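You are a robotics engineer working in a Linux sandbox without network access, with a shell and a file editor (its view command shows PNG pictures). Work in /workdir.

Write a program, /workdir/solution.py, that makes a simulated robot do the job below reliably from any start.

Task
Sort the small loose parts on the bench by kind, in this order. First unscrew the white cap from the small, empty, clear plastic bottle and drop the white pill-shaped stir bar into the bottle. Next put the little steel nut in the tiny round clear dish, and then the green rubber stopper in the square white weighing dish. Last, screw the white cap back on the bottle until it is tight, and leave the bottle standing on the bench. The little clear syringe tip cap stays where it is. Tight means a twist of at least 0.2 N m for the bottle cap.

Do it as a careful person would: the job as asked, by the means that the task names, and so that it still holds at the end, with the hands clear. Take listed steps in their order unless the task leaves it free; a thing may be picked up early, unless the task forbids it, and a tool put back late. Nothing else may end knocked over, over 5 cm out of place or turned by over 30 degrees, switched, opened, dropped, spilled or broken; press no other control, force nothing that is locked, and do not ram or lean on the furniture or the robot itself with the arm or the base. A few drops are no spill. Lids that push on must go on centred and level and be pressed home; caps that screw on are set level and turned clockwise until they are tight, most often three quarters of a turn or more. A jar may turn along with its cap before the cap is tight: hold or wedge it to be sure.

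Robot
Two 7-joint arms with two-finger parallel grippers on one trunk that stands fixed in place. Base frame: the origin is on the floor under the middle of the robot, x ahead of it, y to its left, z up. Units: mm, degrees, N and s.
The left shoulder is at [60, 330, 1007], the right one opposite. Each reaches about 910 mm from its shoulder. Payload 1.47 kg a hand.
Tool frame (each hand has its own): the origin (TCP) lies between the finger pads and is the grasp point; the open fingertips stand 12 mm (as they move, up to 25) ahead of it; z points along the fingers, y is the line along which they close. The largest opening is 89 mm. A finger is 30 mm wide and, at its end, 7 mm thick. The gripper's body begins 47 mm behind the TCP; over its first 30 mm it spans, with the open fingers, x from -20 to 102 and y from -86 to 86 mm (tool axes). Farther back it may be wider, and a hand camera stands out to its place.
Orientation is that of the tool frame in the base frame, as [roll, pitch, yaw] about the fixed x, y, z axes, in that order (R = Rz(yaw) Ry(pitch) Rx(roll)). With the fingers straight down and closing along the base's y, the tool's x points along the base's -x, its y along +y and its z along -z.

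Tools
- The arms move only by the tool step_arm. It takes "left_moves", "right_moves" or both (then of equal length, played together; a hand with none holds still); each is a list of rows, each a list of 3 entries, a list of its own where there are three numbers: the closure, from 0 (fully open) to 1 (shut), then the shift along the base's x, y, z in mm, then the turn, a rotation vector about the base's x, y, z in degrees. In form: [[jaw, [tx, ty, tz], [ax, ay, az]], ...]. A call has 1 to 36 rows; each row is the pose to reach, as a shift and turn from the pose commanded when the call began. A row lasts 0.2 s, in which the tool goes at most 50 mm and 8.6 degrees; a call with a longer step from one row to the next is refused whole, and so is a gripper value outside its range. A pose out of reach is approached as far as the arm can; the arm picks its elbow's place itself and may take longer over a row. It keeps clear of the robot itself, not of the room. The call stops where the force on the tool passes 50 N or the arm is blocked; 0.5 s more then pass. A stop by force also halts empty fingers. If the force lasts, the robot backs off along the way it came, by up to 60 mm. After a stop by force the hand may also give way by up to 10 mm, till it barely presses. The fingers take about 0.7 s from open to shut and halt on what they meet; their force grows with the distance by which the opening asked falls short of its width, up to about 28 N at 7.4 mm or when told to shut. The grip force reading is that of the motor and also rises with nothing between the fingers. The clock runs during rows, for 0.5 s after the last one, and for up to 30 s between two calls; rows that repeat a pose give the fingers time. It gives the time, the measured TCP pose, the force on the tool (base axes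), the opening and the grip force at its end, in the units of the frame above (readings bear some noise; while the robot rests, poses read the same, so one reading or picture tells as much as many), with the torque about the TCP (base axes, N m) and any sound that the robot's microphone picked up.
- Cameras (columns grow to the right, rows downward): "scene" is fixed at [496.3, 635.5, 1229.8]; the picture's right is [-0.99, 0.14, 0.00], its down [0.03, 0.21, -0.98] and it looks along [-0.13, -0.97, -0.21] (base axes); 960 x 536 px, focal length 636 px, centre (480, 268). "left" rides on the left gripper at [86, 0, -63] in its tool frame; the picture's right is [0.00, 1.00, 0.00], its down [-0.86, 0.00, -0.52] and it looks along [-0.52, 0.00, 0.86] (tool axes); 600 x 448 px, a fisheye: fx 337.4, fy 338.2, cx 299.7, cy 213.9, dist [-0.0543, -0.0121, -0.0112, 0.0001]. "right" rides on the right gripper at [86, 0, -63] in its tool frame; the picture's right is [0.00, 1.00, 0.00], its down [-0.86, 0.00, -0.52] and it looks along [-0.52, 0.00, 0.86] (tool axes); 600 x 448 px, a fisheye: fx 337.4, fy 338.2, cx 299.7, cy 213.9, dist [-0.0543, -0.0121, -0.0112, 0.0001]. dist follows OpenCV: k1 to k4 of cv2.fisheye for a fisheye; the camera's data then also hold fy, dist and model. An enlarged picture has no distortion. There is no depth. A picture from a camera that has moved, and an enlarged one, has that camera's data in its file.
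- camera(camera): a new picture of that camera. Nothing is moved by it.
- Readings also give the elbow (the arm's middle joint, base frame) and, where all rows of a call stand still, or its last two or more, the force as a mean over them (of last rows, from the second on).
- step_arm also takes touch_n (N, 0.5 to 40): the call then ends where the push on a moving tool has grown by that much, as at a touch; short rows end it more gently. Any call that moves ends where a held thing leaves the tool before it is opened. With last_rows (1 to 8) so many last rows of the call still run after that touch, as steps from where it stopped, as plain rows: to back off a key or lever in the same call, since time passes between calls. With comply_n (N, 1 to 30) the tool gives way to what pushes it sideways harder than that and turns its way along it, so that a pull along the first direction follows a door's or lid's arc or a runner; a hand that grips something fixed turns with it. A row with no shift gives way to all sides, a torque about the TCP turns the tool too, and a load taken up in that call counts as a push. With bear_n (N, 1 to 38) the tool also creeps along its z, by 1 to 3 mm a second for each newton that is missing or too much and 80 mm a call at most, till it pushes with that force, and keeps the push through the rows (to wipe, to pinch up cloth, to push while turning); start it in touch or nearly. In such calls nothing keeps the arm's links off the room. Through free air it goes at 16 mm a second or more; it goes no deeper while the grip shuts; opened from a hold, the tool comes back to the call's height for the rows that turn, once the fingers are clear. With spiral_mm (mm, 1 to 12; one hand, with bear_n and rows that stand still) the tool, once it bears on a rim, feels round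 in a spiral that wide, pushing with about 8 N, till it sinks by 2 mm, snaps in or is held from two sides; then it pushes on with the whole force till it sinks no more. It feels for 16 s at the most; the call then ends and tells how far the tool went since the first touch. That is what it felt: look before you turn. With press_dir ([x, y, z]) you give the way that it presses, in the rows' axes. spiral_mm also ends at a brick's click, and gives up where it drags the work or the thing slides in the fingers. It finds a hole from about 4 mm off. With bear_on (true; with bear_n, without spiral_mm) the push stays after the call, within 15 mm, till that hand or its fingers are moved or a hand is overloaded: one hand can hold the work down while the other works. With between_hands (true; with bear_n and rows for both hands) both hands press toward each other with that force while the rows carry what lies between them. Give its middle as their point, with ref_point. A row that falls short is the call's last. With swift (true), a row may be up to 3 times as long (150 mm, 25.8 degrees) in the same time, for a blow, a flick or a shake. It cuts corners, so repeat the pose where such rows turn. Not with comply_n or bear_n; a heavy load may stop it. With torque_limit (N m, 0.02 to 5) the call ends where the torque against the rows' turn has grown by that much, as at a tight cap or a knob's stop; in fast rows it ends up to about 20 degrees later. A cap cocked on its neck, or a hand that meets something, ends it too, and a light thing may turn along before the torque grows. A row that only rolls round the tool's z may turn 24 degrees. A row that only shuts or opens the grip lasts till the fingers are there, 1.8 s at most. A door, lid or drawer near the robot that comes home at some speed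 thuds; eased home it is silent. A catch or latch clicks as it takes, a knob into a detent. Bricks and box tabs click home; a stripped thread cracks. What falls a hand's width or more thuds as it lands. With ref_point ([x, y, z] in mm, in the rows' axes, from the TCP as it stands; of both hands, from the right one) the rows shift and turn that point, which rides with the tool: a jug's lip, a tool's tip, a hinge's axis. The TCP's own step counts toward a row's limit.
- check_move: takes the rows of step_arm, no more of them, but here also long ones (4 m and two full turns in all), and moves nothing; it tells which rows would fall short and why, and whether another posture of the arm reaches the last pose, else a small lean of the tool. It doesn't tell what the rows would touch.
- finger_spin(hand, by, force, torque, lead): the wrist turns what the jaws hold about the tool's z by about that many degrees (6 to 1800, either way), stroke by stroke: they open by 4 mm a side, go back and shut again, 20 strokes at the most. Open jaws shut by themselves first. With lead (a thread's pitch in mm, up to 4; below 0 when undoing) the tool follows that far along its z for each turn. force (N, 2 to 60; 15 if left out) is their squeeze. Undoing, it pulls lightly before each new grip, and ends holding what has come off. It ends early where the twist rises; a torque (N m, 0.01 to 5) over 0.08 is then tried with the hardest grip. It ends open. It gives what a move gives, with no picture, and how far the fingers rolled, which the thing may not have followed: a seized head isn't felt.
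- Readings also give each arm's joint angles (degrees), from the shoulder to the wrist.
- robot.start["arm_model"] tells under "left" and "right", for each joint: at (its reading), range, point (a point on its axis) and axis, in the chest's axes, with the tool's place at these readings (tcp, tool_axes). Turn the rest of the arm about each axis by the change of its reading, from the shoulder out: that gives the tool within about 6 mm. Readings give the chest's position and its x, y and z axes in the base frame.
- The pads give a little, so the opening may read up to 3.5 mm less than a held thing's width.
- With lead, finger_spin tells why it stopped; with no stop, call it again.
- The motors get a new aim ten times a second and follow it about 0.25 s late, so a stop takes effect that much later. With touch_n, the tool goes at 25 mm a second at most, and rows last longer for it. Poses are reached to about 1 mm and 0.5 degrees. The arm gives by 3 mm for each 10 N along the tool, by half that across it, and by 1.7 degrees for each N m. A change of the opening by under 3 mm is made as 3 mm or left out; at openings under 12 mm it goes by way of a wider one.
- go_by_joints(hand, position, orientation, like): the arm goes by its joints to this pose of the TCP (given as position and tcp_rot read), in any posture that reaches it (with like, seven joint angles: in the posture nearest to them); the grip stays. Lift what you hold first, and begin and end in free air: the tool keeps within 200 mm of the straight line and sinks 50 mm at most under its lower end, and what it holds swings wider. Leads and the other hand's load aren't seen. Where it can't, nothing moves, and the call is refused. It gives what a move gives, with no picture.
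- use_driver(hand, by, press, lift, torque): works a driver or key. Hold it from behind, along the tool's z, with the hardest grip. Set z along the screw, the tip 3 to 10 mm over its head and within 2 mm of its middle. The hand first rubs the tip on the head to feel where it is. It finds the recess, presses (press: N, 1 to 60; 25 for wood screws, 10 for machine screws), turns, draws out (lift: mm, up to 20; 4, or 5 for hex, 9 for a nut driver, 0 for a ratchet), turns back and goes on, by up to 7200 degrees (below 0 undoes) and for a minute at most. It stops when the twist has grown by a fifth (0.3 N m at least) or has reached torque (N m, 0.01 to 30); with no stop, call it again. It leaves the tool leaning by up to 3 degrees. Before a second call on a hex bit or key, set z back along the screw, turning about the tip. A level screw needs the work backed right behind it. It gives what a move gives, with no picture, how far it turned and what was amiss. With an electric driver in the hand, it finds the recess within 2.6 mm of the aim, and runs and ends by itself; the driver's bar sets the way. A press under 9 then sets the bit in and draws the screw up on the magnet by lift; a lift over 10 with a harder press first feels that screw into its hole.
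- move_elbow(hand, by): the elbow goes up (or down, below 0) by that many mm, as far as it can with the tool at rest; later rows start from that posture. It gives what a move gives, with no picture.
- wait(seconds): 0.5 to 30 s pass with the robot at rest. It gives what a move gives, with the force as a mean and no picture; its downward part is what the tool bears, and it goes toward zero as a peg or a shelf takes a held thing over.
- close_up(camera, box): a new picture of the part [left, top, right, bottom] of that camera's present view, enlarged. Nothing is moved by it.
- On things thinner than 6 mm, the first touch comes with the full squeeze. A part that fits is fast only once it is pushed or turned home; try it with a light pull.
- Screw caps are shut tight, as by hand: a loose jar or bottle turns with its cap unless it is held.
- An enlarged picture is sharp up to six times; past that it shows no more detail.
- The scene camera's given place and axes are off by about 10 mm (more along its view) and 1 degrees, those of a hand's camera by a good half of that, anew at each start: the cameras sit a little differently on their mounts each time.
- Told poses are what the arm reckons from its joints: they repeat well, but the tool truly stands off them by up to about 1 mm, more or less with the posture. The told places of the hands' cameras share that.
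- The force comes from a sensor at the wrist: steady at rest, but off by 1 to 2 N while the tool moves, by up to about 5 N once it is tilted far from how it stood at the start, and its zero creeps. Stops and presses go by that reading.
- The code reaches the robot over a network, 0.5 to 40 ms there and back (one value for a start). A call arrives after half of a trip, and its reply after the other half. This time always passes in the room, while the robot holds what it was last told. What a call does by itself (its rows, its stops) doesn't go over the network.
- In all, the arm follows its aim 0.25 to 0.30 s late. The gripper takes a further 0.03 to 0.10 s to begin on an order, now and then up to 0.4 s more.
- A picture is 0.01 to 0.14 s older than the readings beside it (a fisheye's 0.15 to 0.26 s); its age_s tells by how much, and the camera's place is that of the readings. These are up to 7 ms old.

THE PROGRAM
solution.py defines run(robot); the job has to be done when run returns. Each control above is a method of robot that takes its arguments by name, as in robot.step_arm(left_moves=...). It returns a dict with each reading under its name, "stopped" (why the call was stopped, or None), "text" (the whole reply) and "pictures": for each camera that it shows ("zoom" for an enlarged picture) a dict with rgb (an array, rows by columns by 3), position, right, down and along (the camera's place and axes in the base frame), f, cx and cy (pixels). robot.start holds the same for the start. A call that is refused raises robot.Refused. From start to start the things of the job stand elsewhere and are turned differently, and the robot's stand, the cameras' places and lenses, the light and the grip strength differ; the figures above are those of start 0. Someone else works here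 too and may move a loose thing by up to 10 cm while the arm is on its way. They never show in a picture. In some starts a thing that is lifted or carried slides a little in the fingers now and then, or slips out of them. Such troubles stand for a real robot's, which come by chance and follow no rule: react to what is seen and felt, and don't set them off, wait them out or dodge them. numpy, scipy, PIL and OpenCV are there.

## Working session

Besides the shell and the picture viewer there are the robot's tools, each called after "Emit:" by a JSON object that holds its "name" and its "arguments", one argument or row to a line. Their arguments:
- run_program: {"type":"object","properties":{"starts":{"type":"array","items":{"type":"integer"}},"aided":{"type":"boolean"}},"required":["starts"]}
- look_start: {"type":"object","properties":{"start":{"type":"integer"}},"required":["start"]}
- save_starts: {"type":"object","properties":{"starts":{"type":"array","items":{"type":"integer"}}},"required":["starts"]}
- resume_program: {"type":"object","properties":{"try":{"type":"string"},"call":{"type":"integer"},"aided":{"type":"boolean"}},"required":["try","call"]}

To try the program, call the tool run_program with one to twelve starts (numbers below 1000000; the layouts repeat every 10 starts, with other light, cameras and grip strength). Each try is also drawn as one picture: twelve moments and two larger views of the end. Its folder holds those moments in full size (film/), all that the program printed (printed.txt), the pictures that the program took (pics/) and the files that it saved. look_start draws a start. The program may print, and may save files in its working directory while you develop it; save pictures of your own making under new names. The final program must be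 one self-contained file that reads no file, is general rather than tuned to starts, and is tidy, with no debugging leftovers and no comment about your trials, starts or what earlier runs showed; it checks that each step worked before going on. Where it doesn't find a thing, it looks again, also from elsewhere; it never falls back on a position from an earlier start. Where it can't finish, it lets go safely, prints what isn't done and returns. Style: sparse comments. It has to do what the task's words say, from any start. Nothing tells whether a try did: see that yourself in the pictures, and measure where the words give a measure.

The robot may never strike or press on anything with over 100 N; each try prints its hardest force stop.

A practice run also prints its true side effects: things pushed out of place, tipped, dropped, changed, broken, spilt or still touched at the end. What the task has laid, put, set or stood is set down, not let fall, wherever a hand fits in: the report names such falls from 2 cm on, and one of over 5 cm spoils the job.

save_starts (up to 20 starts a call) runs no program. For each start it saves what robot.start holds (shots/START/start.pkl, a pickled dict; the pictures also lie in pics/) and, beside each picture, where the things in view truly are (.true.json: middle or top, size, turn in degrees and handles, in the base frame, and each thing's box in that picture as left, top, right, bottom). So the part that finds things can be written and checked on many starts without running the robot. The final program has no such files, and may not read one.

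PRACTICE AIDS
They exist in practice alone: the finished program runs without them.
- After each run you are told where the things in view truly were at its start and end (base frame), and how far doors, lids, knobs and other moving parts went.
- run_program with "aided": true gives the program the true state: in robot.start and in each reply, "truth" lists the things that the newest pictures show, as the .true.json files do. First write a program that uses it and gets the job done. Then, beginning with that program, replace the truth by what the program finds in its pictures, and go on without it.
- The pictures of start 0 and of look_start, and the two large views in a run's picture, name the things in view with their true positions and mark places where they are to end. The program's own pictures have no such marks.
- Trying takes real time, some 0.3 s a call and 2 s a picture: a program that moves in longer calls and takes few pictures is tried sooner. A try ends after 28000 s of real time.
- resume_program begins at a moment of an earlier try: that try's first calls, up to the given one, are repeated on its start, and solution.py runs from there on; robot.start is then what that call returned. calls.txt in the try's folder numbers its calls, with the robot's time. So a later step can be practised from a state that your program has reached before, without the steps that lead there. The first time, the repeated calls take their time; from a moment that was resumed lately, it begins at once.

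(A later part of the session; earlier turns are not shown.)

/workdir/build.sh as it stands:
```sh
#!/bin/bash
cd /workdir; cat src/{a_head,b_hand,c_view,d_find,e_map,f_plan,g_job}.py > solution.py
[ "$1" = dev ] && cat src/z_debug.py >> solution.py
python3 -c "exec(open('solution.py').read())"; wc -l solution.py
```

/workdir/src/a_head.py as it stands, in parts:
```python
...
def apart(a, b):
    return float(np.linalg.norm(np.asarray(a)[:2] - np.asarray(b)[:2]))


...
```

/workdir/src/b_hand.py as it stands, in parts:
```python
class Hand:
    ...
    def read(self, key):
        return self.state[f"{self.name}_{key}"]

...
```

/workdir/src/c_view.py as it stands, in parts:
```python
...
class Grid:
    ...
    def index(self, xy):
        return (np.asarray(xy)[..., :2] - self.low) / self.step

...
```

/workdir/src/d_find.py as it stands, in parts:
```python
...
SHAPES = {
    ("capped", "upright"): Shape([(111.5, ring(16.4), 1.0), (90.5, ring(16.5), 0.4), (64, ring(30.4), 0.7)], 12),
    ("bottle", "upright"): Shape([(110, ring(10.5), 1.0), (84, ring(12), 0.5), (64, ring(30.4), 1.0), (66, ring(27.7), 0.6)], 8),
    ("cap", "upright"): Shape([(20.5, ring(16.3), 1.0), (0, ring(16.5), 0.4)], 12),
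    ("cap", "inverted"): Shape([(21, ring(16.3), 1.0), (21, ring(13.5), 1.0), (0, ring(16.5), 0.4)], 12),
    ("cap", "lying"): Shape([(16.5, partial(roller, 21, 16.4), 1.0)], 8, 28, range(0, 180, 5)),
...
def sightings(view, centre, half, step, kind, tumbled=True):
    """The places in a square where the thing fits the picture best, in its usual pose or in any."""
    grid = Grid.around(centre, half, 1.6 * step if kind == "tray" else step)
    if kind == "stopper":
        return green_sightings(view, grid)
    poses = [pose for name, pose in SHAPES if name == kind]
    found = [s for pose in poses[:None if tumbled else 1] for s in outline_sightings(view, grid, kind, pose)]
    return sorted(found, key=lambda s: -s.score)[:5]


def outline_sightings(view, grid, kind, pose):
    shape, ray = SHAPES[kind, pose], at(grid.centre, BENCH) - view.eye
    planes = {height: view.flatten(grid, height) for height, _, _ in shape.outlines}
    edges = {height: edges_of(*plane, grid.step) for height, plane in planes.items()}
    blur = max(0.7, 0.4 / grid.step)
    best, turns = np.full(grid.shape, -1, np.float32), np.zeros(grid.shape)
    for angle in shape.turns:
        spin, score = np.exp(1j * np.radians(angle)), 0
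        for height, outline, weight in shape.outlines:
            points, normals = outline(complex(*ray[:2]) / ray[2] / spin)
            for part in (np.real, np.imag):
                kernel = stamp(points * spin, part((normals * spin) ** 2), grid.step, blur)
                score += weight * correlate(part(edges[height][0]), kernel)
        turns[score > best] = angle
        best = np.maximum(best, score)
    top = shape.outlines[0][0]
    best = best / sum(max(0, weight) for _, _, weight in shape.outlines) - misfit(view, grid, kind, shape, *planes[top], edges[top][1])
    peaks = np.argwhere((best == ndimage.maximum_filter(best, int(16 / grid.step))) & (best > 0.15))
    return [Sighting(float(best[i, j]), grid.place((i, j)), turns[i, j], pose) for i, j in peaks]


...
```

```bash
cd /workdir && cat src/z_debug.py dg.py lv.py t5.py
```

```text
# ---------- development only ----------
import pickle, time, traceback, functools
_LOG, _TXT, _TR, _CTX = [], [], {}, []
_N = {'capped':'bottle cap','bottle':'plastic bottle','cap':'bottle cap','bar':'magnetic stir bar','nut':'steel nut','dish':'small clear dish','stopper':'rubber stopper','tray':'weighing dish'}
class _Spy:
    def __init__(self, r): self._r, self.start, self.Refused, self.clock = r, r.start, r.Refused, 0; self.note(r.start)
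    def note(self, rep):
        self.clock = rep.get('clock', self.clock)
        for t in rep.get('truth', []) or []:
            if t['name'] in _N.values() or t['name'] == 'syringe tip cap':
                o = _TR.get(t['name']); _TR[t['name']] = t
                if o and np.linalg.norm(np.subtract(o['centre'], t['centre'])) > 1.8: _TXT.append(f"        ~ {t['name']} {t['centre']} yaw {t['yaw']} tilt {t['tilt']}")
    def __getattr__(self, n):
        def f(**k):
            rep = getattr(self._r, n)(**k)
            if n == 'wait': pass
            elif n == 'close_up':
                p = rep['pictures']['zoom']
                _LOG.append(dict({a: b for a, b in p.items() if a != 'rgb'}, png=cv2.imencode('.png', p['rgb'][..., ::-1])[1], h=k['camera'], gap=self.state[k['camera'] + '_finger_gap'], tag=_CTX[-1] if _CTX else '', ctx='/'.join(_CTX), clock=self.clock))
            else:
                for h in ('left', 'right'):
                    if h + '_moves' in k or k.get('hand') == h:
                        az, ln = azimuth_and_lean(Rotation.from_euler('xyz', rep[h + '_tcp_rot'], degrees=True).as_matrix())
                        ex = [l for l in rep['text'].split('\n') if l and not l.startswith(('left', 'right', 'chest', 'clock', 'stopped'))]
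                        _TXT.append(f"    {self.n} t{rep['clock']} {n[:2]} {h[0]} {rep[h+'_position']} az{az:.0f} ln{np.linalg.norm(ln):.0f} g{rep[h+'_finger_gap']} F{rep[h+'_wrist_force']} Tz{rep[h+'_torque'][2]} {({a:b for a,b in k.items() if 'moves' not in a} or '') if n=='step_arm' else ''} {(rep['stopped'] or '')[:130]} {ex or ''}")
            self.note(rep); self.n += 1
            if n == 'close_up': _LOG[-1]['truth'] = dict(_TR)
            return rep
        return f
    n = 1
def _wrap(name):
    f = getattr(Job, name)
    @functools.wraps(f)
    def g(self, *a, **k):
        lab = name + '(' + ','.join(x.name[0] if isinstance(x, Hand) else x for x in a if isinstance(x, (str, Hand))) + ')'
        if name != 'sight': _TXT.append(lab)
        _CTX.append(name)
        try:
            if name == 'sight': exp = self.things[a[1]].xy if len(a) < 4 else a[3]
            r = f(self, *a, **k)
            if name == 'sight':
                s = self.things.get(a[1]); t = _TR.get(_N[a[1]]); _LOG[-1].update(name=a[1], half=a[2], exp=exp, res=r, seen=tuple(s) if s else None, off=a[0].camera_offset)
                _TXT.append(f"  #{len(_LOG)-1} {lab} half {a[2]} -> " + ('NONE' if r is None else f"moved {r:.1f} score {s.score:.2f} {s.xy.round(1)} {s.pose} turn {s.turn:.0f}" + (f" err {(s.xy - t['centre'][:2]).round(1)}" if t else '')))
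            if name == 'survey':
                _TXT.append('  ' + ' '.join(f"{q}:{s.score:.2f}{s.xy.round()}/{self.leads[q][0].score if self.leads.get(q) else 0:.2f}" for q, s in self.things.items()) + f' front {self.bench.clutter.front} cam {self.left.camera_offset.round(1)} {self.right.camera_offset.round(1)}')
            return r
        except Retry as e:
            if not getattr(e, 'seen', 0): e.seen = 1; _TXT.append(f'!!! {e}')
            raise
        finally: _CTX.pop()
    setattr(Job, name, g)
for _n in ('survey', 'sight', 'search', 'pick', 'set_down', 'put', 'drop_bar', 'hold_bottle', 'over_bottle', 'unscrew', 'screw_on', 'recover', 'take_cap_off', 'seat_cap', 'tighten', 'let_go_safely'):
    if hasattr(Job, _n): _wrap(_n)
_init = Job.__init__
def _i(self, robot): _init(self, robot); robot.state = self.left.state
Job.__init__ = _i
_run = run
def run(robot):
    t0 = time.time()
    try: _run(_Spy(robot))
    except Exception as e: _TXT.append(traceback.format_exc()); print('EXC', repr(e)[:200])
    finally:
        _TXT.append(f'real {time.time()-t0:.0f}')
        open('trace.txt', 'w').write('\n'.join(_TXT) + '\n'); pickle.dump(dict(views=_LOG, truth=_TR), open('log.pkl', 'wb'))
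# digest of traces: dg.py NNN
import sys,glob,re,ast,numpy as np
for r in sorted(sum([glob.glob(f'runs/{a}*') for a in sys.argv[1:]],[])):
    L=open(r+'/trace.txt').read().split('\n'); out=[]; hand={}; last={}; ctx=ctx0=''; call=''; low={}
    for l in L:
        m=re.match(r'    (\d+) t([\d.]+) \w\w (\w) (\[.*?\]) az\S+ ln\S+ g([\d.]+) F(\[.*?\])',l)
        if m:
            hand[m[3]]=(np.array(ast.literal_eval(m[4])),float(m[5])); call=m[1]
            F=np.linalg.norm(ast.literal_eval(m[6]))
            if F>9: out.append(f'   {call} {ctx} force {m[6]}')
            if 'heard' in l and 'drop_bar' not in ctx0: out.append(f'   {call} {ctx} {l[l.index("heard"):][:30]}')
        elif l.startswith('        ~'):
            m=re.match(r'\s+~ (.*?) (\[.*?\]) yaw (\S+) tilt (\S+)',l); p=np.array(ast.literal_eval(m[2]))
            if all(np.linalg.norm(p-h[0])>45 for h in hand.values()) and not (m[1]=='magnetic stir bar' and ctx0 in('drop_bar()','screw_on()','unscrew()') and p[2]>906) and not (m[1] in ('plastic bottle','bottle cap') and p[2]>950 and ctx.startswith('over_b')): out.append(f'   {call} {ctx} MOVED {l.strip()}')
        elif l.startswith('  #'):
            m=re.search(r'err \[(.*?)\]',l); e=np.linalg.norm([float(x) for x in m[1].split()]) if m else 0
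            if ('NONE' in l and 'bar) half 130' not in l) or e>4.5: out.append(l[:110])
            m=re.search(r',(\w+)\) half (\d+).*score (\S+)',l)
            if m: low[m[1]]=min(low.get(m[1],9),float(m[3]))
        elif l.startswith('!!!') or re.match(r'\w*(Error|Failed|Refused)',l): out.append(f'   {call} {l[:120]}')
        elif l and not l.startswith((' ','real')):
            ctx=l
            if l.startswith(('unscrew','drop_bar','put','screw_on')): ctx0=l
        if l.startswith('survey') and not hand.get('x'): ctx0=l
    print('==',r[5:],'calls',call,' '.join(f'{k}{v:.2f}'.replace('0.','.') for k,v in low.items())); 
    n=int(sys.argv[0] and 14)
    print('\n'.join(out[:n]+([f'   ... {len(out)-n} more'] if len(out)>n else []))) if out else 0
# lv.py out cols width run:idx ... : montage of logged views, with found (red) and true (green) outlines
import sys,pickle,cv2,numpy as np
import importlib.util
ns={}; exec(''.join(open(f'/workdir/src/{p}.py').read() for p in 'a_head b_hand c_view d_find e_map f_plan'.split()),ns); globals().update({k:v for k,v in ns.items() if not k.startswith('__')})
N={'capped':'bottle cap','bottle':'plastic bottle','cap':'bottle cap','bar':'magnetic stir bar','nut':'steel nut','dish':'small clear dish','stopper':'rubber stopper','tray':'weighing dish'}
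_c={}
def log(run):
    if run not in _c: _c[run]=pickle.load(open(f'/workdir/runs/{run}/log.pkl','rb'))
    return _c[run]
def view(d):
    p=dict(d,rgb=cv2.imdecode(d['png'],1)[...,::-1]); return View(p,d['gap'],np.array(d.get('off',np.zeros(3))))
def draw(d,marks=True):
    v=view(d); im=cv2.imdecode(d['png'],1).copy(); k=d.get('name')
    if k and k!='stopper' and marks:
        t=d['truth'].get(N[k]); L=[]
        if t: L.append((t['centre'][:2],t['yaw'],(0,200,0)))
        if d.get('res') is not None: L.append((d['seen'][1],d['seen'][2],(0,0,255)))
        for xy,a,col in L:
            ps=d['seen'][3] if d.get('res') is not None else 'lying' if k=='bar' else 'upright'; ray=at(xy,900)-v.eye
            for h,f,w in SHAPES[k,ps].outlines:
                p=f(complex(*ray[:2])/ray[2]/np.exp(1j*np.radians(a)))[0]; q=p[::25]*np.exp(1j*np.radians(a))
                for u in v.project(np.column_stack([xy[0]+q.real,xy[1]+q.imag,np.full(len(q),900+h)])): cv2.circle(im,tuple(int(x) for x in np.clip(u,-9999,9999)),1,col,-1)
    return im
def montage(out,ims,cols,w):
    ims=[cv2.resize(i,(w,w),interpolation=cv2.INTER_AREA) for i in ims]
    while len(ims)%cols: ims.append(np.zeros_like(ims[0]))
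    cv2.imwrite(f'/workdir/v/{out}.png',np.vstack([np.hstack(ims[i:i+cols]) for i in range(0,len(ims),cols)]))
if __name__=='__main__':
    out,cols,w=sys.argv[1],int(sys.argv[2]),int(sys.argv[3]); ims=[]
    for a in sys.argv[4:]:
        run,ix=a.split(':'); run=run.replace('_','_start')
        for i in ix.split(','):
            im=draw(log(run)['views'][int(i)],not out.endswith('raw')); cv2.putText(im,f'{a.split(":")[0]}:{i}',(5,25),0,0.8,(255,0,0),2); ims.append(im)
    montage(out,ims,cols,w)
# re-run the detector on logged views: t5.py kind runglob
from lv import *
import glob
kind=sys.argv[1]
for r in sorted(sum([glob.glob('runs/'+g) for g in sys.argv[2:]],[])):
    r=r[5:]
    for i,d in enumerate(log(r)['views']):
        if d.get('name')==kind:
            v=view(d); half=d['half']+BULK[kind][0][0]; st=float(np.clip(half/220,.4,.6)); t=d['truth'].get(N[kind]); t=np.array(t['centre'][:2])
            F=sightings(v,d['exp'],half+20,st,kind)
            T=[s for s in F if apart(s.xy,t)<8]; O=[s for s in F if apart(s.xy,t)>=8]
            print(r[:3],r[9:],i,d['half'],'|',' '.join(f'{s.pose[:3]} {s.score:.2f} {(s.xy-t).round(1)}' for s in T[:2]) or 'MISS','|',f'{O[0].pose[:3]} {O[0].score:.2f} {O[0].xy.round()}' if O else '')
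```

```bash
cd /workdir && python3 - <<'E'
p='src/d_find.py'; s=open(p).read()
old=s[s.index('    poses = [pose for name, pose in SHAPES if name == kind]'):s.index('def outline_sightings')]
new='''    usual, *others = [pose for name, pose in SHAPES if name == kind]
    found = outline_sightings(view, grid, kind, usual)
    found += [odd for pose in others * tumbled for odd in outline_sightings(view, grid, kind, pose)
              if not any(apart(odd.xy, s.xy) < 9 and s.score > 0.75 * odd.score for s in found)]
    return sorted(found, key=lambda s: -s.score)[:5]


'''
s=s.replace(old,new); open(p,'w').write(s)
E
./build.sh dev && python3 t5.py nut '014_start10[1239]' | head -40
```

```text
1215 solution.py
014 101 12 110 | upr 0.63 [1.2 1.3] | lyi 0.25 [586. 235.]
014 101 13 30 | upr 0.63 [0.  1.3] | 
014 101 16 45 | upr 0.58 [1.8 1.9] | 
014 102 12 110 | upr 0.61 [0.6 0.5] | 
014 102 13 30 | upr 0.57 [ 0.6 -0.3] | 
014 102 16 45 | upr 0.39 [0.4 2.2] | 
014 103 12 110 | upr 0.68 [-4.  -1.1] | lyi 0.26 [604. 284.]
014 103 13 30 | upr 0.60 [-1.6  0.5] | 
014 103 16 45 | upr 0.59 [-1.7 -2.2] | 
014 109 12 110 | upr 0.66 [-0.9  1.2] | lyi 0.26 [592. 401.]
014 109 13 30 | upr 0.64 [-1.7  0.4] | 
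014 109 14 110 | lyi 0.61 [ 0.2 -1.6] upr 0.34 [-0.9 -0.6] | upr 0.33 [540. 176.]
014 109 15 190 | lyi 0.65 [ 1.  -0.2] upr 0.26 [ 0.4 -0.2] | lyi 0.33 [401. 211.]
014 109 16 190 | lyi 0.44 [-0.8  1. ] upr 0.24 [-3.8 -1.4] | lyi 0.42 [586. 400.]
014 109 17 190 | lyi 0.71 [-0.2 -1.4] upr 0.26 [-0.2 -1.4] | upr 0.35 [539. 176.]
014 109 18 60 | lyi 0.43 [ 0.3 -0.9] upr 0.21 [2.7 1.1] | lyi 0.30 [619. 217.]
014 109 25 60 | lyi 0.37 [ 1.  -0.7] upr 0.26 [ 0.6 -0.3] | lyi 0.21 [511. 101.]
014 109 26 60 | lyi 0.45 [ 0.5 -0.9] upr 0.21 [2.9 0.7] | lyi 0.35 [620. 217.]
014 109 43 60 | lyi 0.38 [ 0.8 -1.3] upr 0.25 [ 0.4 -0.9] | lyi 0.22 [511. 100.]
014 109 44 60 | lyi 0.43 [3.3 0.8] upr 0.21 [2.9 1.2] | lyi 0.31 [622. 215.]
014 109 45 60 | MISS | upr 0.29 [752.  13.]
014 109 46 60 | MISS | upr 0.20 [744.   2.]
```

Emit:
{"name": "run_program", "arguments": {
  "starts": [106,108,109,110,111,112,113,114],
  "aided": true
}}

```text
start 106: the program ran to its end; ended at 314 s after 193 calls; force stops 0; side effects: none; picture: runs/015_start106/film.png
truly, at the start (base frame, mm): plastic bottle middle [553.0, -168.0, 954.0], turned 103.0 degrees; magnetic stir bar middle [649.0, 78.0, 904.0], turned 109.0 degrees; steel nut middle [527.0, 176.0, 902.0], turned -176.0 degrees; small clear dish middle [671.0, -99.0, 903.0], turned 75.0 degrees; rubber stopper middle [505.0, 9.0, 918.0], turned 150.0 degrees; weighing dish middle [558.0, -294.0, 913.0], turned -127.0 degrees; bottle cap middle [553.0, -168.0, 1002.0], turned 103.0 degrees; tube cap middle [541.0, 310.0, 993.0], turned -110.0 degrees; syringe tip cap middle [590.0, 128.0, 908.0], turned -90.0 degrees; sample tube middle [541.0, 310.0, 948.0], turned -110.0 degrees
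truly, at the end (base frame, mm): plastic bottle middle [554.0, -167.0, 954.0], turned 104.0 degrees; steel nut middle [670.0, -98.0, 906.0], turned 178.0 degrees; small clear dish middle [671.0, -99.0, 903.0], turned 75.0 degrees; rubber stopper middle [558.0, -295.0, 922.0], turned 150.0 degrees; weighing dish middle [558.0, -294.0, 913.0], turned -127.0 degrees; tube cap middle [541.0, 310.0, 993.0], turned -110.0 degrees; sample tube middle [541.0, 310.0, 948.0], turned -110.0 degrees; glass beaker middle [608.0, 363.0, 945.0], turned -115.0 degrees; tweezers arm middle [515.0, -580.0, 905.0], turned to -0.0 degrees (shut 0.0, open 3.0); tweezers middle [515.0, -588.0, 901.0], turned -93.0 degrees; volume key middle [714.0, 269.0, 945.0], slid to -0.0 (shut 0.0, open 2.0); stop key middle [714.0, 245.0, 945.0], slid to -0.0 (shut 0.0, open 2.0); run key middle [714.0, 221.0, 945.0], slid to -0.0 (shut 0.0, open 2.0); bottle cap middle [554.0, -167.0, 1002.0], turned 50.0 degrees; measuring cup middle [742.0, 505.0, 919.0], turned -90.0 degrees; space key middle [681.0, -570.0, 918.0], slid to -0.0 (shut 0.0, open 1.0)
truly, parts that move: tweezers arm turns from 0 (shut) to 3 (open) degrees: -0 at the start, -0 to -0 on the way, -0 at the end; rate key slides from 0 (shut) to 2 (open) mm: -0 at the start, -0 to -0 on the way, -0 at the end; volume key slides from 0 (shut) to 2 (open) mm: -0 at the start, -0 to -0 on the way, -0 at the end; stop key slides from 0 (shut) to 2 (open) mm: -0 at the start, -0 to -0 on the way, -0 at the end; run key slides from 0 (shut) to 2 (open) mm: -0 at the start, -0 to -0 on the way, -0 at the end; microtube lid turns from 0 (shut) to 130 (open) degrees: -0 at the start, -0 to -0 on the way, -0 at the end; microtube lid turns from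 0 (shut) to 130 (open) degrees: -0 at the start, -0 to -0 on the way, -0 at the end; microtube lid turns from 0 (shut) to 130 (open) degrees: -0 at the start, -0 to -0 on the way, -0 at the end

start 108: the program ran to its end; ended at 322 s after 194 calls; force stops 0; side effects: none; picture: runs/015_start108/film.png
truly, at the start (base frame, mm): plastic bottle middle [494.0, -125.0, 954.0], turned -171.0 degrees; magnetic stir bar middle [489.0, 150.0, 904.0], turned -12.0 degrees; steel nut middle [615.0, 392.0, 902.0], turned -58.0 degrees; small clear dish middle [612.0, 7.0, 903.0], turned -160.0 degrees; rubber stopper middle [646.0, -52.0, 918.0], turned 114.0 degrees; weighing dish middle [510.0, -271.0, 913.0], turned 60.0 degrees; tube cap middle [541.0, 260.0, 993.0], turned -110.0 degrees; bottle cap middle [494.0, -125.0, 1002.0], turned -171.0 degrees; sample tube middle [541.0, 260.0, 948.0], turned -110.0 degrees; syringe tip cap middle [590.0, 78.0, 908.0], turned -90.0 degrees; glass beaker middle [608.0, 313.0, 945.0], turned -115.0 degrees
truly, at the end (base frame, mm): plastic bottle middle [494.0, -127.0, 954.0], turned -173.0 degrees; magnetic stir bar middle [485.0, -113.0, 908.0], turned 144.0 degrees; steel nut middle [611.0, 8.0, 906.0], turned -49.0 degrees; small clear dish middle [612.0, 7.0, 903.0], turned -160.0 degrees; rubber stopper middle [511.0, -271.0, 922.0], turned 104.0 degrees; weighing dish middle [511.0, -271.0, 913.0], turned 60.0 degrees; tube cap middle [541.0, 260.0, 993.0], turned -110.0 degrees; sample tube middle [541.0, 260.0, 948.0], turned -110.0 degrees; glass beaker middle [608.0, 313.0, 945.0], turned -115.0 degrees; tweezers arm middle [515.0, -630.0, 905.0], turned to -0.0 degrees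 (shut 0.0, open 3.0); tweezers middle [515.0, -638.0, 901.0], turned -93.0 degrees; rate key middle [714.0, 243.0, 945.0], slid to -0.0 (shut 0.0, open 2.0); volume key middle [714.0, 219.0, 945.0], slid to -0.0 (shut 0.0, open 2.0); measuring cup middle [742.0, 455.0, 919.0], turned -90.0 degrees; stop key middle [714.0, 195.0, 945.0], slid to -0.0 (shut 0.0, open 2.0); bottle cap middle [494.0, -127.0, 1002.0], turned -159.0 degrees
truly, parts that move: tweezers arm turns from 0 (shut) to 3 (open) degrees: -0 at the start, -0 to -0 on the way, -0 at the end; rate key slides from 0 (shut) to 2 (open) mm: -0 at the start, -0 to -0 on the way, -0 at the end; volume key slides from 0 (shut) to 2 (open) mm: -0 at the start, -0 to -0 on the way, -0 at the end; stop key slides from 0 (shut) to 2 (open) mm: -0 at the start, -0 to -0 on the way, -0 at the end; run key slides from 0 (shut) to 2 (open) mm: -0 at the start, -0 to -0 on the way, -0 at the end; microtube lid turns from 0 (shut) to 130 (open) degrees: -0 at the start, -0 to -0 on the way, -0 at the end; microtube lid turns from 0 (shut) to 130 (open) degrees: -0 at the start, -0 to -0 on the way, -0 at the end; microtube lid turns from 0 (shut) to 130 (open) degrees: -0 at the start, -0 to -0 on the way, -0 at the end

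start 109: the program ran to its end; ended at 356 s after 201 calls; force stops 0; side effects: hex nut was dropped, not set down; picture: runs/015_start109/film.png
truly, at the start (base frame, mm): plastic bottle middle [434.0, -252.0, 954.0], turned 175.0 degrees; magnetic stir bar middle [581.0, -19.0, 904.0], turned -152.0 degrees; steel nut middle [479.0, 464.0, 902.0], turned -92.0 degrees; small clear dish middle [537.0, 93.0, 903.0], turned -115.0 degrees; rubber stopper middle [444.0, 26.0, 918.0], turned -32.0 degrees; weighing dish middle [587.0, -199.0, 913.0], turned 97.0 degrees; bottle cap middle [434.0, -252.0, 1002.0], turned 175.0 degrees; tube cap middle [491.0, 360.0, 993.0], turned -110.0 degrees; syringe tip cap middle [540.0, 178.0, 908.0], turned -90.0 degrees
truly, at the end (base frame, mm): plastic bottle middle [434.0, -252.0, 954.0], turned 175.0 degrees; magnetic stir bar middle [431.0, -253.0, 913.0], turned 68.0 degrees; steel nut middle [677.0, 127.0, 905.0], turned 86.0 degrees; small clear dish middle [537.0, 93.0, 903.0], turned -115.0 degrees; rubber stopper middle [444.0, 26.0, 918.0], turned -32.0 degrees; weighing dish middle [587.0, -199.0, 913.0], turned 97.0 degrees; tube cap middle [491.0, 360.0, 993.0], turned -110.0 degrees; sample tube middle [491.0, 360.0, 948.0], turned -110.0 degrees; glass beaker middle [558.0, 413.0, 945.0], turned -115.0 degrees; tweezers arm middle [465.0, -530.0, 905.0], turned to -0.0 degrees (shut 0.0, open 3.0); tweezers middle [465.0, -538.0, 901.0], turned -93.0 degrees; bottle cap middle [467.0, -381.0, 910.0], turned -55.0 degrees; run key middle [664.0, 271.0, 945.0], slid to -0.0 (shut 0.0, open 2.0); space key middle [631.0, -520.0, 918.0], slid to -0.0 (shut 0.0, open 1.0); z key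 middle [648.0, -435.0, 918.0], slid to -0.0 (shut 0.0, open 1.0); measuring cup middle [692.0, 555.0, 919.0], turned -90.0 degrees
truly, parts that move: tweezers arm turns from 0 (shut) to 3 (open) degrees: -0 at the start, -0 to -0 on the way, -0 at the end; rate key slides from 0 (shut) to 2 (open) mm: -0 at the start, -0 to -0 on the way, -0 at the end; volume key slides from 0 (shut) to 2 (open) mm: -0 at the start, -0 to -0 on the way, -0 at the end; stop key slides from 0 (shut) to 2 (open) mm: -0 at the start, -0 to -0 on the way, -0 at the end; microtube lid turns from 0 (shut) to 130 (open) degrees: -0 at the start, -0 to -0 on the way, -0 at the end; microtube lid turns from 0 (shut) to 130 (open) degrees: -0 at the start, -0 to -0 on the way, -0 at the end; microtube lid turns from 0 (shut) to 130 (open) degrees: -0 at the start, -0 to -0 on the way, -0 at the end; microtube lid turns from 0 (shut) to 130 (open) degrees: -0 at the start, -0 to -0 on the way, -0 at the end
the nut slipped out; trying again
the nut slipped out; trying again
Stopped, as the nut is nowhere to be seen. Not done: put the nut in the clear dish; put the stopper in the weighing dish; screw the cap back on.

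start 110: the program ran to its end; ended at 309 s after 195 calls; force stops 0; side effects: none; picture: runs/015_start110/film.png
truly, at the start (base frame, mm): plastic bottle middle [449.0, -271.0, 954.0], turned 160.0 degrees; magnetic stir bar middle [540.0, -90.0, 904.0], turned -4.0 degrees; steel nut middle [561.0, 76.0, 902.0], turned 168.0 degrees; small clear dish middle [500.0, 31.0, 903.0], turned -115.0 degrees; rubber stopper middle [597.0, -102.0, 918.0], turned 109.0 degrees; weighing dish middle [511.0, -171.0, 913.0], turned -82.0 degrees; tube cap middle [491.0, 310.0, 993.0], turned -110.0 degrees; syringe tip cap middle [540.0, 128.0, 908.0], turned -90.0 degrees; bottle cap middle [449.0, -271.0, 1002.0], turned 160.0 degrees; sample tube middle [491.0, 310.0, 948.0], turned -110.0 degrees; run key middle [664.0, 221.0, 945.0], slid to -0.0 (shut 0.0, open 2.0); pump power switch middle [700.0, 108.0, 932.0], turned to 12.0 degrees (shut -12.0, open 12.0); stop key middle [664.0, 245.0, 945.0], slid to -0.0 (shut 0.0, open 2.0); volume key middle [664.0, 269.0, 945.0], slid to -0.0 (shut 0.0, open 2.0); glass beaker middle [558.0, 363.0, 945.0], turned -115.0 degrees; rate key middle [664.0, 293.0, 945.0], slid to -0.0 (shut 0.0, open 2.0)
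truly, at the end (base frame, mm): plastic bottle middle [450.0, -273.0, 954.0], turned 159.0 degrees; magnetic stir bar middle [433.0, -277.0, 908.0], turned -175.0 degrees; steel nut middle [498.0, 30.0, 906.0], turned -144.0 degrees; small clear dish middle [500.0, 31.0, 903.0], turned -115.0 degrees; rubber stopper middle [511.0, -171.0, 922.0], turned 109.0 degrees; weighing dish middle [511.0, -171.0, 913.0], turned -82.0 degrees; tube cap middle [491.0, 310.0, 993.0], turned -110.0 degrees; sample tube middle [491.0, 310.0, 948.0], turned -110.0 degrees; glass beaker middle [558.0, 363.0, 945.0], turned -115.0 degrees; bottle cap middle [450.0, -273.0, 1002.0], turned -105.0 degrees; tweezers arm middle [465.0, -580.0, 905.0], turned to -0.0 degrees (shut 0.0, open 3.0); tweezers middle [465.0, -588.0, 901.0], turned -93.0 degrees; stop key middle [664.0, 245.0, 945.0], slid to -0.0 (shut 0.0, open 2.0); run key middle [664.0, 221.0, 945.0], slid to -0.0 (shut 0.0, open 2.0); syringe tip cap middle [540.0, 128.0, 908.0], turned -90.0 degrees; measuring cup middle [692.0, 505.0, 919.0], turned -90.0 degrees
truly, parts that move: run key slides from 0 (shut) to 2 (open) mm: -0 at the start, -0 to -0 on the way, -0 at the end; pump power switch turns from -12 (shut) to 12 (open) degrees: 12 at the start, 12 to 12 on the way, 12 at the end; stop key slides from 0 (shut) to 2 (open) mm: -0 at the start, -0 to -0 on the way, -0 at the end; volume key slides from 0 (shut) to 2 (open) mm: -0 at the start, -0 to -0 on the way, -0 at the end; rate key slides from 0 (shut) to 2 (open) mm: -0 at the start, -0 to -0 on the way, -0 at the end; tweezers arm turns from 0 (shut) to 3 (open) degrees: -0 at the start, -0 to -0 on the way, -0 at the end; microtube lid turns from 0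 (shut) to 130 (open) degrees: -0 at the start, -0 to -0 on the way, -0 at the end; microtube lid turns from 0 (shut) to 130 (open) degrees: -0 at the start, -0 to -0 on the way, -0 at the end

start 111: the program ran to its end; ended at 318 s after 193 calls; force stops 0; side effects: none; picture: runs/015_start111/film.png
truly, at the start (base frame, mm): plastic bottle middle [591.0, -176.0, 954.0], turned -67.0 degrees; magnetic stir bar middle [492.0, 177.0, 904.0], turned -110.0 degrees; steel nut middle [476.0, 334.0, 902.0], turned -66.0 degrees; small clear dish middle [489.0, -194.0, 903.0], turned 52.0 degrees; rubber stopper middle [477.0, -118.0, 918.0], turned 153.0 degrees; weighing dish middle [514.0, -293.0, 913.0], turned 99.0 degrees; bottle cap middle [591.0, -176.0, 1002.0], turned -67.0 degrees; tube cap middle [491.0, 260.0, 993.0], turned -110.0 degrees; sample tube middle [491.0, 260.0, 948.0], turned -110.0 degrees; syringe tip cap middle [540.0, 78.0, 908.0], turned -90.0 degrees; microtube middle [712.0, -247.0, 989.0], turned -12.0 degrees; microtube middle [714.0, -268.0, 989.0], turned -5.0 degrees
truly, at the end (base frame, mm): plastic bottle middle [591.0, -177.0, 954.0], turned -69.0 degrees; magnetic stir bar middle [579.0, -188.0, 908.0], turned 32.0 degrees; steel nut middle [486.0, -194.0, 906.0], turned 39.0 degrees; small clear dish middle [489.0, -194.0, 903.0], turned 52.0 degrees; rubber stopper middle [514.0, -294.0, 922.0], turned 153.0 degrees; weighing dish middle [514.0, -293.0, 913.0], turned 99.0 degrees; tube cap middle [491.0, 260.0, 993.0], turned -110.0 degrees; sample tube middle [491.0, 260.0, 948.0], turned -110.0 degrees; glass beaker middle [558.0, 313.0, 945.0], turned -115.0 degrees; tweezers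 arm middle [465.0, -630.0, 905.0], turned to -0.0 degrees (shut 0.0, open 3.0); tweezers middle [465.0, -638.0, 901.0], turned -92.0 degrees; rate key middle [664.0, 243.0, 945.0], slid to -0.0 (shut 0.0, open 2.0); measuring cup middle [692.0, 455.0, 919.0], turned -90.0 degrees; volume key middle [664.0, 219.0, 945.0], slid to -0.0 (shut 0.0, open 2.0); stop key middle [664.0, 195.0, 945.0], slid to -0.0 (shut 0.0, open 2.0); z key middle [648.0, -535.0, 918.0], slid to -0.0 (shut 0.0, open 1.0)
truly, parts that move: tweezers arm turns from 0 (shut) to 3 (open) degrees: -0 at the start, -0 to -0 on the way, -0 at the end; rate key slides from 0 (shut) to 2 (open) mm: -0 at the start, -0 to -0 on the way, -0 at the end; volume key slides from 0 (shut) to 2 (open) mm: -0 at the start, -0 to -0 on the way, -0 at the end; stop key slides from 0 (shut) to 2 (open) mm: -0 at the start, -0 to -0 on the way, -0 at the end; z key slides from 0 (shut) to 1 (open) mm: -0 at the start, -0 to -0 on the way, -0 at the end; microtube lid turns from 0 (shut) to 130 (open) degrees: -0 at the start, -0 to -0 on the way, -0 at the end; microtube lid turns from 0 (shut) to 130 (open) degrees: -0 at the start, -0 to -0 on the way, -0 at the end; microtube lid turns from 0 (shut) to 130 (open) degrees: -0 at the start, -0 to -0 on the way, -0 at the end

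start 112: the program ran to its end; ended at 317 s after 191 calls; force stops 0; side effects: none; picture: runs/015_start112/film.png
truly, at the start (base frame, mm): plastic bottle middle [604.0, -112.0, 954.0], turned -5.0 degrees; magnetic stir bar middle [439.0, 166.0, 904.0], turned 100.0 degrees; steel nut middle [418.0, 68.0, 902.0], turned -178.0 degrees; small clear dish middle [575.0, 42.0, 903.0], turned 86.0 degrees; rubber stopper middle [574.0, -21.0, 918.0], turned 108.0 degrees; weighing dish middle [581.0, -223.0, 913.0], turned 13.0 degrees; bottle cap middle [604.0, -112.0, 1002.0], turned -5.0 degrees; tube cap middle [491.0, 310.0, 993.0], turned -110.0 degrees; microtube middle [712.0, -198.0, 989.0], turned -12.0 degrees; microtube middle [713.0, -218.0, 989.0], turned -5.0 degrees; microtube middle [715.0, -238.0, 989.0], turned 2.0 degrees; microtube middle [729.0, -197.0, 989.0], turned 9.0 degrees; microtube middle [730.0, -217.0, 989.0], turned 16.0 degrees
truly, at the end (base frame, mm): plastic bottle middle [605.0, -112.0, 954.0], turned -6.0 degrees; rubber stopper middle [581.0, -223.0, 922.0], turned 132.0 degrees; weighing dish middle [581.0, -223.0, 913.0], turned 13.0 degrees; tube cap middle [491.0, 310.0, 993.0], turned -110.0 degrees; sample tube middle [491.0, 310.0, 948.0], turned -110.0 degrees; glass beaker middle [558.0, 363.0, 945.0], turned -115.0 degrees; tweezers arm middle [465.0, -580.0, 905.0], turned to -0.0 degrees (shut 0.0, open 3.0); tweezers middle [465.0, -588.0, 901.0], turned -93.0 degrees; rate key middle [664.0, 293.0, 945.0], slid to -0.0 (shut 0.0, open 2.0); volume key middle [664.0, 269.0, 945.0], slid to -0.0 (shut 0.0, open 2.0); stop key middle [664.0, 245.0, 945.0], slid to -0.0 (shut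 0.0, open 2.0); run key middle [664.0, 221.0, 945.0], slid to -0.0 (shut 0.0, open 2.0); syringe tip cap middle [540.0, 128.0, 908.0], turned -90.0 degrees; measuring cup middle [692.0, 505.0, 919.0], turned -90.0 degrees; space key middle [631.0, -570.0, 918.0], slid to -0.0 (shut 0.0, open 1.0); z key middle [648.0, -485.0, 918.0], slid to -0.0 (shut 0.0, open 1.0)
truly, parts that move: tweezers arm turns from 0 (shut) to 3 (open) degrees: -0 at the start, -0 to -0 on the way, -0 at the end; rate key slides from 0 (shut) to 2 (open) mm: -0 at the start, -0 to -0 on the way, -0 at the end; volume key slides from 0 (shut) to 2 (open) mm: -0 at the start, -0 to -0 on the way, -0 at the end; stop key slides from 0 (shut) to 2 (open) mm: -0 at the start, -0 to -0 on the way, -0 at the end; run key slides from 0 (shut) to 2 (open) mm: -0 at the start, -0 to -0 on the way, -0 at the end; microtube lid turns from 0 (shut) to 130 (open) degrees: -0 at the start, -0 to -0 on the way, -0 at the end; microtube lid turns from 0 (shut) to 130 (open) degrees: -0 at the start, -0 to -0 on the way, -0 at the end; microtube lid turns from 0 (shut) to 130 (open) degrees: -0 at the start, -0 to -0 on the way, -0 at the end

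start 113: the program ran to its end; ended at 329 s after 207 calls; force stops 0; side effects: none; picture: runs/015_start113/film.png
truly, at the start (base frame, mm): plastic bottle middle [480.0, -59.0, 954.0], turned 93.0 degrees; magnetic stir bar middle [534.0, 220.0, 904.0], turned 160.0 degrees; steel nut middle [536.0, 408.0, 902.0], turned 62.0 degrees; small clear dish middle [656.0, -34.0, 903.0], turned -123.0 degrees; rubber stopper middle [542.0, 12.0, 918.0], turned -29.0 degrees; weighing dish middle [568.0, -172.0, 913.0], turned 92.0 degrees; bottle cap middle [480.0, -59.0, 1002.0], turned 93.0 degrees; tube cap middle [541.0, 310.0, 993.0], turned -110.0 degrees
truly, at the end (base frame, mm): plastic bottle middle [480.0, -59.0, 954.0], turned 93.0 degrees; steel nut middle [657.0, -33.0, 906.0], turned -165.0 degrees; small clear dish middle [656.0, -34.0, 903.0], turned -123.0 degrees; rubber stopper middle [567.0, -172.0, 922.0], turned -29.0 degrees; weighing dish middle [568.0, -172.0, 913.0], turned 92.0 degrees; tube cap middle [541.0, 310.0, 993.0], turned -110.0 degrees; sample tube middle [541.0, 310.0, 948.0], turned -110.0 degrees; glass beaker middle [608.0, 363.0, 945.0], turned -115.0 degrees; tweezers arm middle [515.0, -580.0, 905.0], turned to -0.0 degrees (shut 0.0, open 3.0); tweezers middle [515.0, -588.0, 901.0], turned -93.0 degrees; rate key middle [714.0, 293.0, 945.0], slid to -0.0 (shut 0.0, open 2.0); volume key middle [714.0, 269.0, 945.0], slid to -0.0 (shut 0.0, open 2.0); stop key middle [714.0, 245.0, 945.0], slid to -0.0 (shut 0.0, open 2.0); syringe tip cap middle [590.0, 128.0, 908.0], turned -90.0 degrees; run key middle [714.0, 221.0, 945.0], slid to -0.0 (shut 0.0, open 2.0); measuring cup middle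 [742.0, 505.0, 919.0], turned -90.0 degrees
truly, parts that move: tweezers arm turns from 0 (shut) to 3 (open) degrees: -0 at the start, -0 to -0 on the way, -0 at the end; rate key slides from 0 (shut) to 2 (open) mm: -0 at the start, -0 to -0 on the way, -0 at the end; volume key slides from 0 (shut) to 2 (open) mm: -0 at the start, -0 to -0 on the way, -0 at the end; stop key slides from 0 (shut) to 2 (open) mm: -0 at the start, -0 to -0 on the way, -0 at the end; run key slides from 0 (shut) to 2 (open) mm: -0 at the start, -0 to -0 on the way, -0 at the end; microtube lid turns from 0 (shut) to 130 (open) degrees: -0 at the start, -0 to -0 on the way, -0 at the end; microtube lid turns from 0 (shut) to 130 (open) degrees: -0 at the start, -0 to -0 on the way, -0 at the end; microtube lid turns from 0 (shut) to 130 (open) degrees: -0 at the start, -0 to -0 on the way, -0 at the end
the nut slipped out; trying again

start 114: the program ran to its end; ended at 359 s after 219 calls; force stops 0; side effects: none; picture: runs/015_start114/film.png
truly, at the start (base frame, mm): plastic bottle middle [548.0, -162.0, 954.0], turned -68.0 degrees; magnetic stir bar middle [722.0, 56.0, 904.0], turned -78.0 degrees; steel nut middle [532.0, 54.0, 902.0], turned 54.0 degrees; small clear dish middle [599.0, 64.0, 903.0], turned -92.0 degrees; rubber stopper middle [510.0, 128.0, 918.0], turned 144.0 degrees; weighing dish middle [686.0, -73.0, 913.0], turned 37.0 degrees; tube cap middle [541.0, 360.0, 993.0], turned -110.0 degrees; bottle cap middle [548.0, -162.0, 1002.0], turned -68.0 degrees; sample tube middle [541.0, 360.0, 948.0], turned -110.0 degrees; syringe tip cap middle [590.0, 178.0, 908.0], turned -90.0 degrees
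truly, at the end (base frame, mm): plastic bottle middle [550.0, -161.0, 954.0], turned -67.0 degrees; magnetic stir bar middle [536.0, -156.0, 908.0], turned 157.0 degrees; steel nut middle [600.0, 65.0, 906.0], turned 41.0 degrees; small clear dish middle [599.0, 64.0, 903.0], turned -92.0 degrees; rubber stopper middle [687.0, -73.0, 922.0], turned -166.0 degrees; weighing dish middle [686.0, -73.0, 913.0], turned 37.0 degrees; tube cap middle [541.0, 360.0, 993.0], turned -110.0 degrees; sample tube middle [541.0, 360.0, 948.0], turned -110.0 degrees; glass beaker middle [608.0, 413.0, 945.0], turned -115.0 degrees; tweezers arm middle [515.0, -530.0, 905.0], turned to -0.0 degrees (shut 0.0, open 3.0); tweezers middle [515.0, -538.0, 901.0], turned -92.0 degrees; syringe tip cap middle [590.0, 178.0, 908.0], turned -90.0 degrees; rate key middle [714.0, 343.0, 945.0], slid to -0.0 (shut 0.0, open 2.0); volume key middle [714.0, 319.0, 945.0], slid to -0.0 (shut 0.0, open 2.0); stop key middle [714.0, 295.0, 945.0], slid to -0.0 (shut 0.0, open 2.0); run key middle [714.0, 271.0, 945.0], slid to -0.0 (shut 0.0, open 2.0)
truly, parts that move: tweezers arm turns from 0 (shut) to 3 (open) degrees: -0 at the start, -0 to -0 on the way, -0 at the end; rate key slides from 0 (shut) to 2 (open) mm: -0 at the start, -0 to -0 on the way, -0 at the end; volume key slides from 0 (shut) to 2 (open) mm: -0 at the start, -0 to -0 on the way, -0 at the end; stop key slides from 0 (shut) to 2 (open) mm: -0 at the start, -0 to -0 on the way, -0 at the end; run key slides from 0 (shut) to 2 (open) mm: -0 at the start, -0 to -0 on the way, -0 at the end; microtube lid turns from 0 (shut) to 130 (open) degrees: -0 at the start, -0 to -0 on the way, -0 at the end; microtube lid turns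 from 0 (shut) to 130 (open) degrees: -0 at the start, -0 to -0 on the way, -0 at the end; microtube lid turns from 0 (shut) to 130 (open) degrees: -0 at the start, -0 to -0 on the way, -0 at the end
```

```bash
cd /workdir && python3 dg.py 015; grep -n "slipped" -B14 -A3 runs/015_start109/trace.txt | cut -c1-220 | head -80
```

```text
== 015_start106 calls 193 capped.49 bar.63 bottle.37 nut.56 dish.60 stopper.67 tray.56 cap.51
== 015_start108 calls 194 capped.42 bar.60 bottle.33 nut.40 dish.43 stopper.65 tray.61 cap.61
== 015_start109 calls 201 capped.51 bar.49 bottle.55 nut.51 dish.61
   96 set_down(l,dish) heard: thud']
   96 set_down(l,dish) MOVED ~ steel nut [487.0, 323.0, 903.0] yaw 17.0 tilt 178
   96 !!! the nut slipped out
   114 set_down(l,dish) heard: thud']
   114 set_down(l,dish) MOVED ~ steel nut [678.0, 128.0, 906.0] yaw 87.0 tilt 93
   114 !!! the nut slipped out
  #24 sight(l,nut) half 60 -> NONE
  #25 sight(l,nut) half 190 -> NONE
  #26 sight(l,nut) half 150 -> NONE
  #27 sight(l,nut) half 150 -> NONE
  #28 sight(l,nut) half 60 -> NONE
  #29 sight(r,nut) half 60 -> NONE
  #36 sight(l,nut) half 60 -> NONE
  #37 sight(r,nut) half 60 -> NONE
   ... 6 more
== 015_start110 calls 195 capped.49 bar.49 bottle.33 nut.50 dish.49 stopper.69 tray.53 cap.53
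== 015_start111 calls 193 capped.46 bar.66 bottle.33 nut.58 dish.44 stopper.69 tray.46 cap.55
== 015_start112 calls 191 capped.41 bar.62 bottle.36 nut.44 dish.46 stopper.68 tray.58 cap.48
== 015_start113 calls 207 capped.46 bar.60 bottle.33 nut.36 dish.50 stopper.68 tray.51 cap.48
   96 set_down(l,dish) heard: thud']
   96 set_down(l,dish) MOVED ~ steel nut [643.0, 31.0, 906.0] yaw -158.0 tilt 33
   96 !!! the nut slipped out
   97 recover() MOVED ~ steel nut [642.0, 48.0, 902.0] yaw 162.0 tilt 180
== 015_start114 calls 219 capped.45 bar.55 bottle.38 nut.46 dish.57 stopper.68 tray.62 cap.55
88-pick(l,nut)
89-    84 t152.1 st r [330.0, -500.2, 1179.8] az90 ln0 g21.6 F[-0.2, -0.2, 0.4] Tz-0.01   
90-    85 t156.7 st l [431.6, 432.9, 1115.9] az39 ln0 g26.0 F[0.0, -0.1, 0.2] Tz-0.01   
91-    86 t160.4 st l [481.4, 463.9, 1084.4] az160 ln0 g26.0 F[-0.5, -0.1, 0.3] Tz-0.02   
92-  #18 sight(l,nut) half 110 -> moved 3.7 score 0.63 [477.7 464.2] upright turn 0 err [-1.3  0.2]
93-    89 t163.4 st l [484.3, 460.8, 976.0] az160 ln4 g26.0 F[-0.1, -0.3, 0.4] Tz-0.01   
94-  #19 sight(l,nut) half 30 -> moved 0.6 score 0.62 [477.3 464.6] upright turn 0 err [-1.7  0.6]
95-    92 t165.5 st l [484.1, 461.8, 960.5] az160 ln4 g26.0 F[-0.3, -0.1, 0.5] Tz0.0   
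96-    93 t167.8 st l [484.3, 461.8, 925.9] az160 ln4 g26.0 F[-0.4, -0.2, 1.2] Tz-0.01 {'touch_n': 2} stopped in row 1 (left hand): the force on the tool changed by as much as was asked; the commanded pose now lies on th
97-    94 t168.6 st l [484.2, 461.7, 925.9] az160 ln4 g26.0 F[-0.3, -0.2, 0.7] Tz-0.01   
98-    95 t169.7 st l [484.3, 461.8, 926.1] az160 ln4 g11.2 F[-0.1, -0.2, 0.7] Tz-0.01   
99-set_down(l,dish)
100-    96 t174.3 st l [509.7, 292.7, 1085.2] az32 ln0 g0.0 F[-0.1, -0.1, 0.4] Tz-0.01  stopped in row 20 (left hand): the held thing left the tool; the commanded pose is now the measured one ['heard: thud']
101-        ~ steel nut [487.0, 323.0, 903.0] yaw 17.0 tilt 178
102:!!! the nut slipped out
103-recover()
104-    97 t175.7 st l [509.7, 292.8, 1085.0] az32 ln0 g23.9 F[-0.2, -0.1, 0.1] Tz-0.01   
105-put(nut,dish)
--
110-    101 t185.0 st l [488.2, 322.2, 1085.2] az-90 ln0 g26.7 F[-0.2, 0.1, 0.7] Tz-0.01   
111-  #21 sight(l,nut) half 110 -> moved 2.3 score 0.67 [486.  321.3] upright turn 0 err [-0.  -1.7]
112-    104 t188.0 st l [485.8, 321.0, 979.2] az-90 ln20 g26.7 F[-0.3, 1.0, 0.5] Tz-0.03   
113-  #22 sight(l,nut) half 30 -> moved 0.6 score 0.51 [485.6 320.9] upright turn 0 err [-0.4 -2.1]
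114-    107 t190.1 st l [485.7, 321.0, 963.6] az-90 ln20 g26.7 F[-0.4, 0.4, 0.4] Tz-0.04   
115-    108 t192.5 st l [485.9, 321.0, 928.8] az-90 ln20 g22.8 F[-0.4, 0.5, 1.4] Tz-0.03 {'touch_n': 2} stopped in row 1 (left hand): the force on the tool changed by as much as was asked; the commanded pose now lies on 
116-    109 t193.8 st l [485.9, 320.9, 928.8] az-90 ln20 g26.0 F[-0.6, 0.5, 0.5] Tz-0.04   
117-    110 t194.9 st l [486.3, 320.4, 929.2] az-90 ln20 g10.8 F[-0.1, 0.2, 1.7] Tz-0.04   
118-set_down(l,dish)
119-    111 t197.9 st l [538.3, 91.9, 1084.6] az-90 ln0 g10.8 F[-0.3, 0.1, 0.0] Tz-0.02   
120-        ~ steel nut [538.0, 86.0, 1059.0] yaw 23.0 tilt 158
121-  #23 sight(l,dish) half 110 -> moved 2.4 score 0.61 [536.5  90.5] upright turn 0 err [-0.5 -2.5]
122-    114 t200.6 st l [536.0, 99.2, 989.3] az-90 ln0 g0.0 F[0.0, -0.2, -0.2] Tz0.0  stopped in row 4 (left hand): the held thing left the tool; the commanded pose is now the measured one ['heard: thud']
123-        ~ steel nut [678.0, 128.0, 906.0] yaw 87.0 tilt 93
124:!!! the nut slipped out
125-recover()
126-    115 t201.9 st l [536.0, 99.2, 989.4] az-90 ln0 g23.9 F[0.1, -0.2, 0.1] Tz0.0   
127-    116 t203.5 st l [535.9, 99.8, 1084.6] az-90 ln0 g23.9 F[-0.1, -0.3, 0.0] Tz-0.01   
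```

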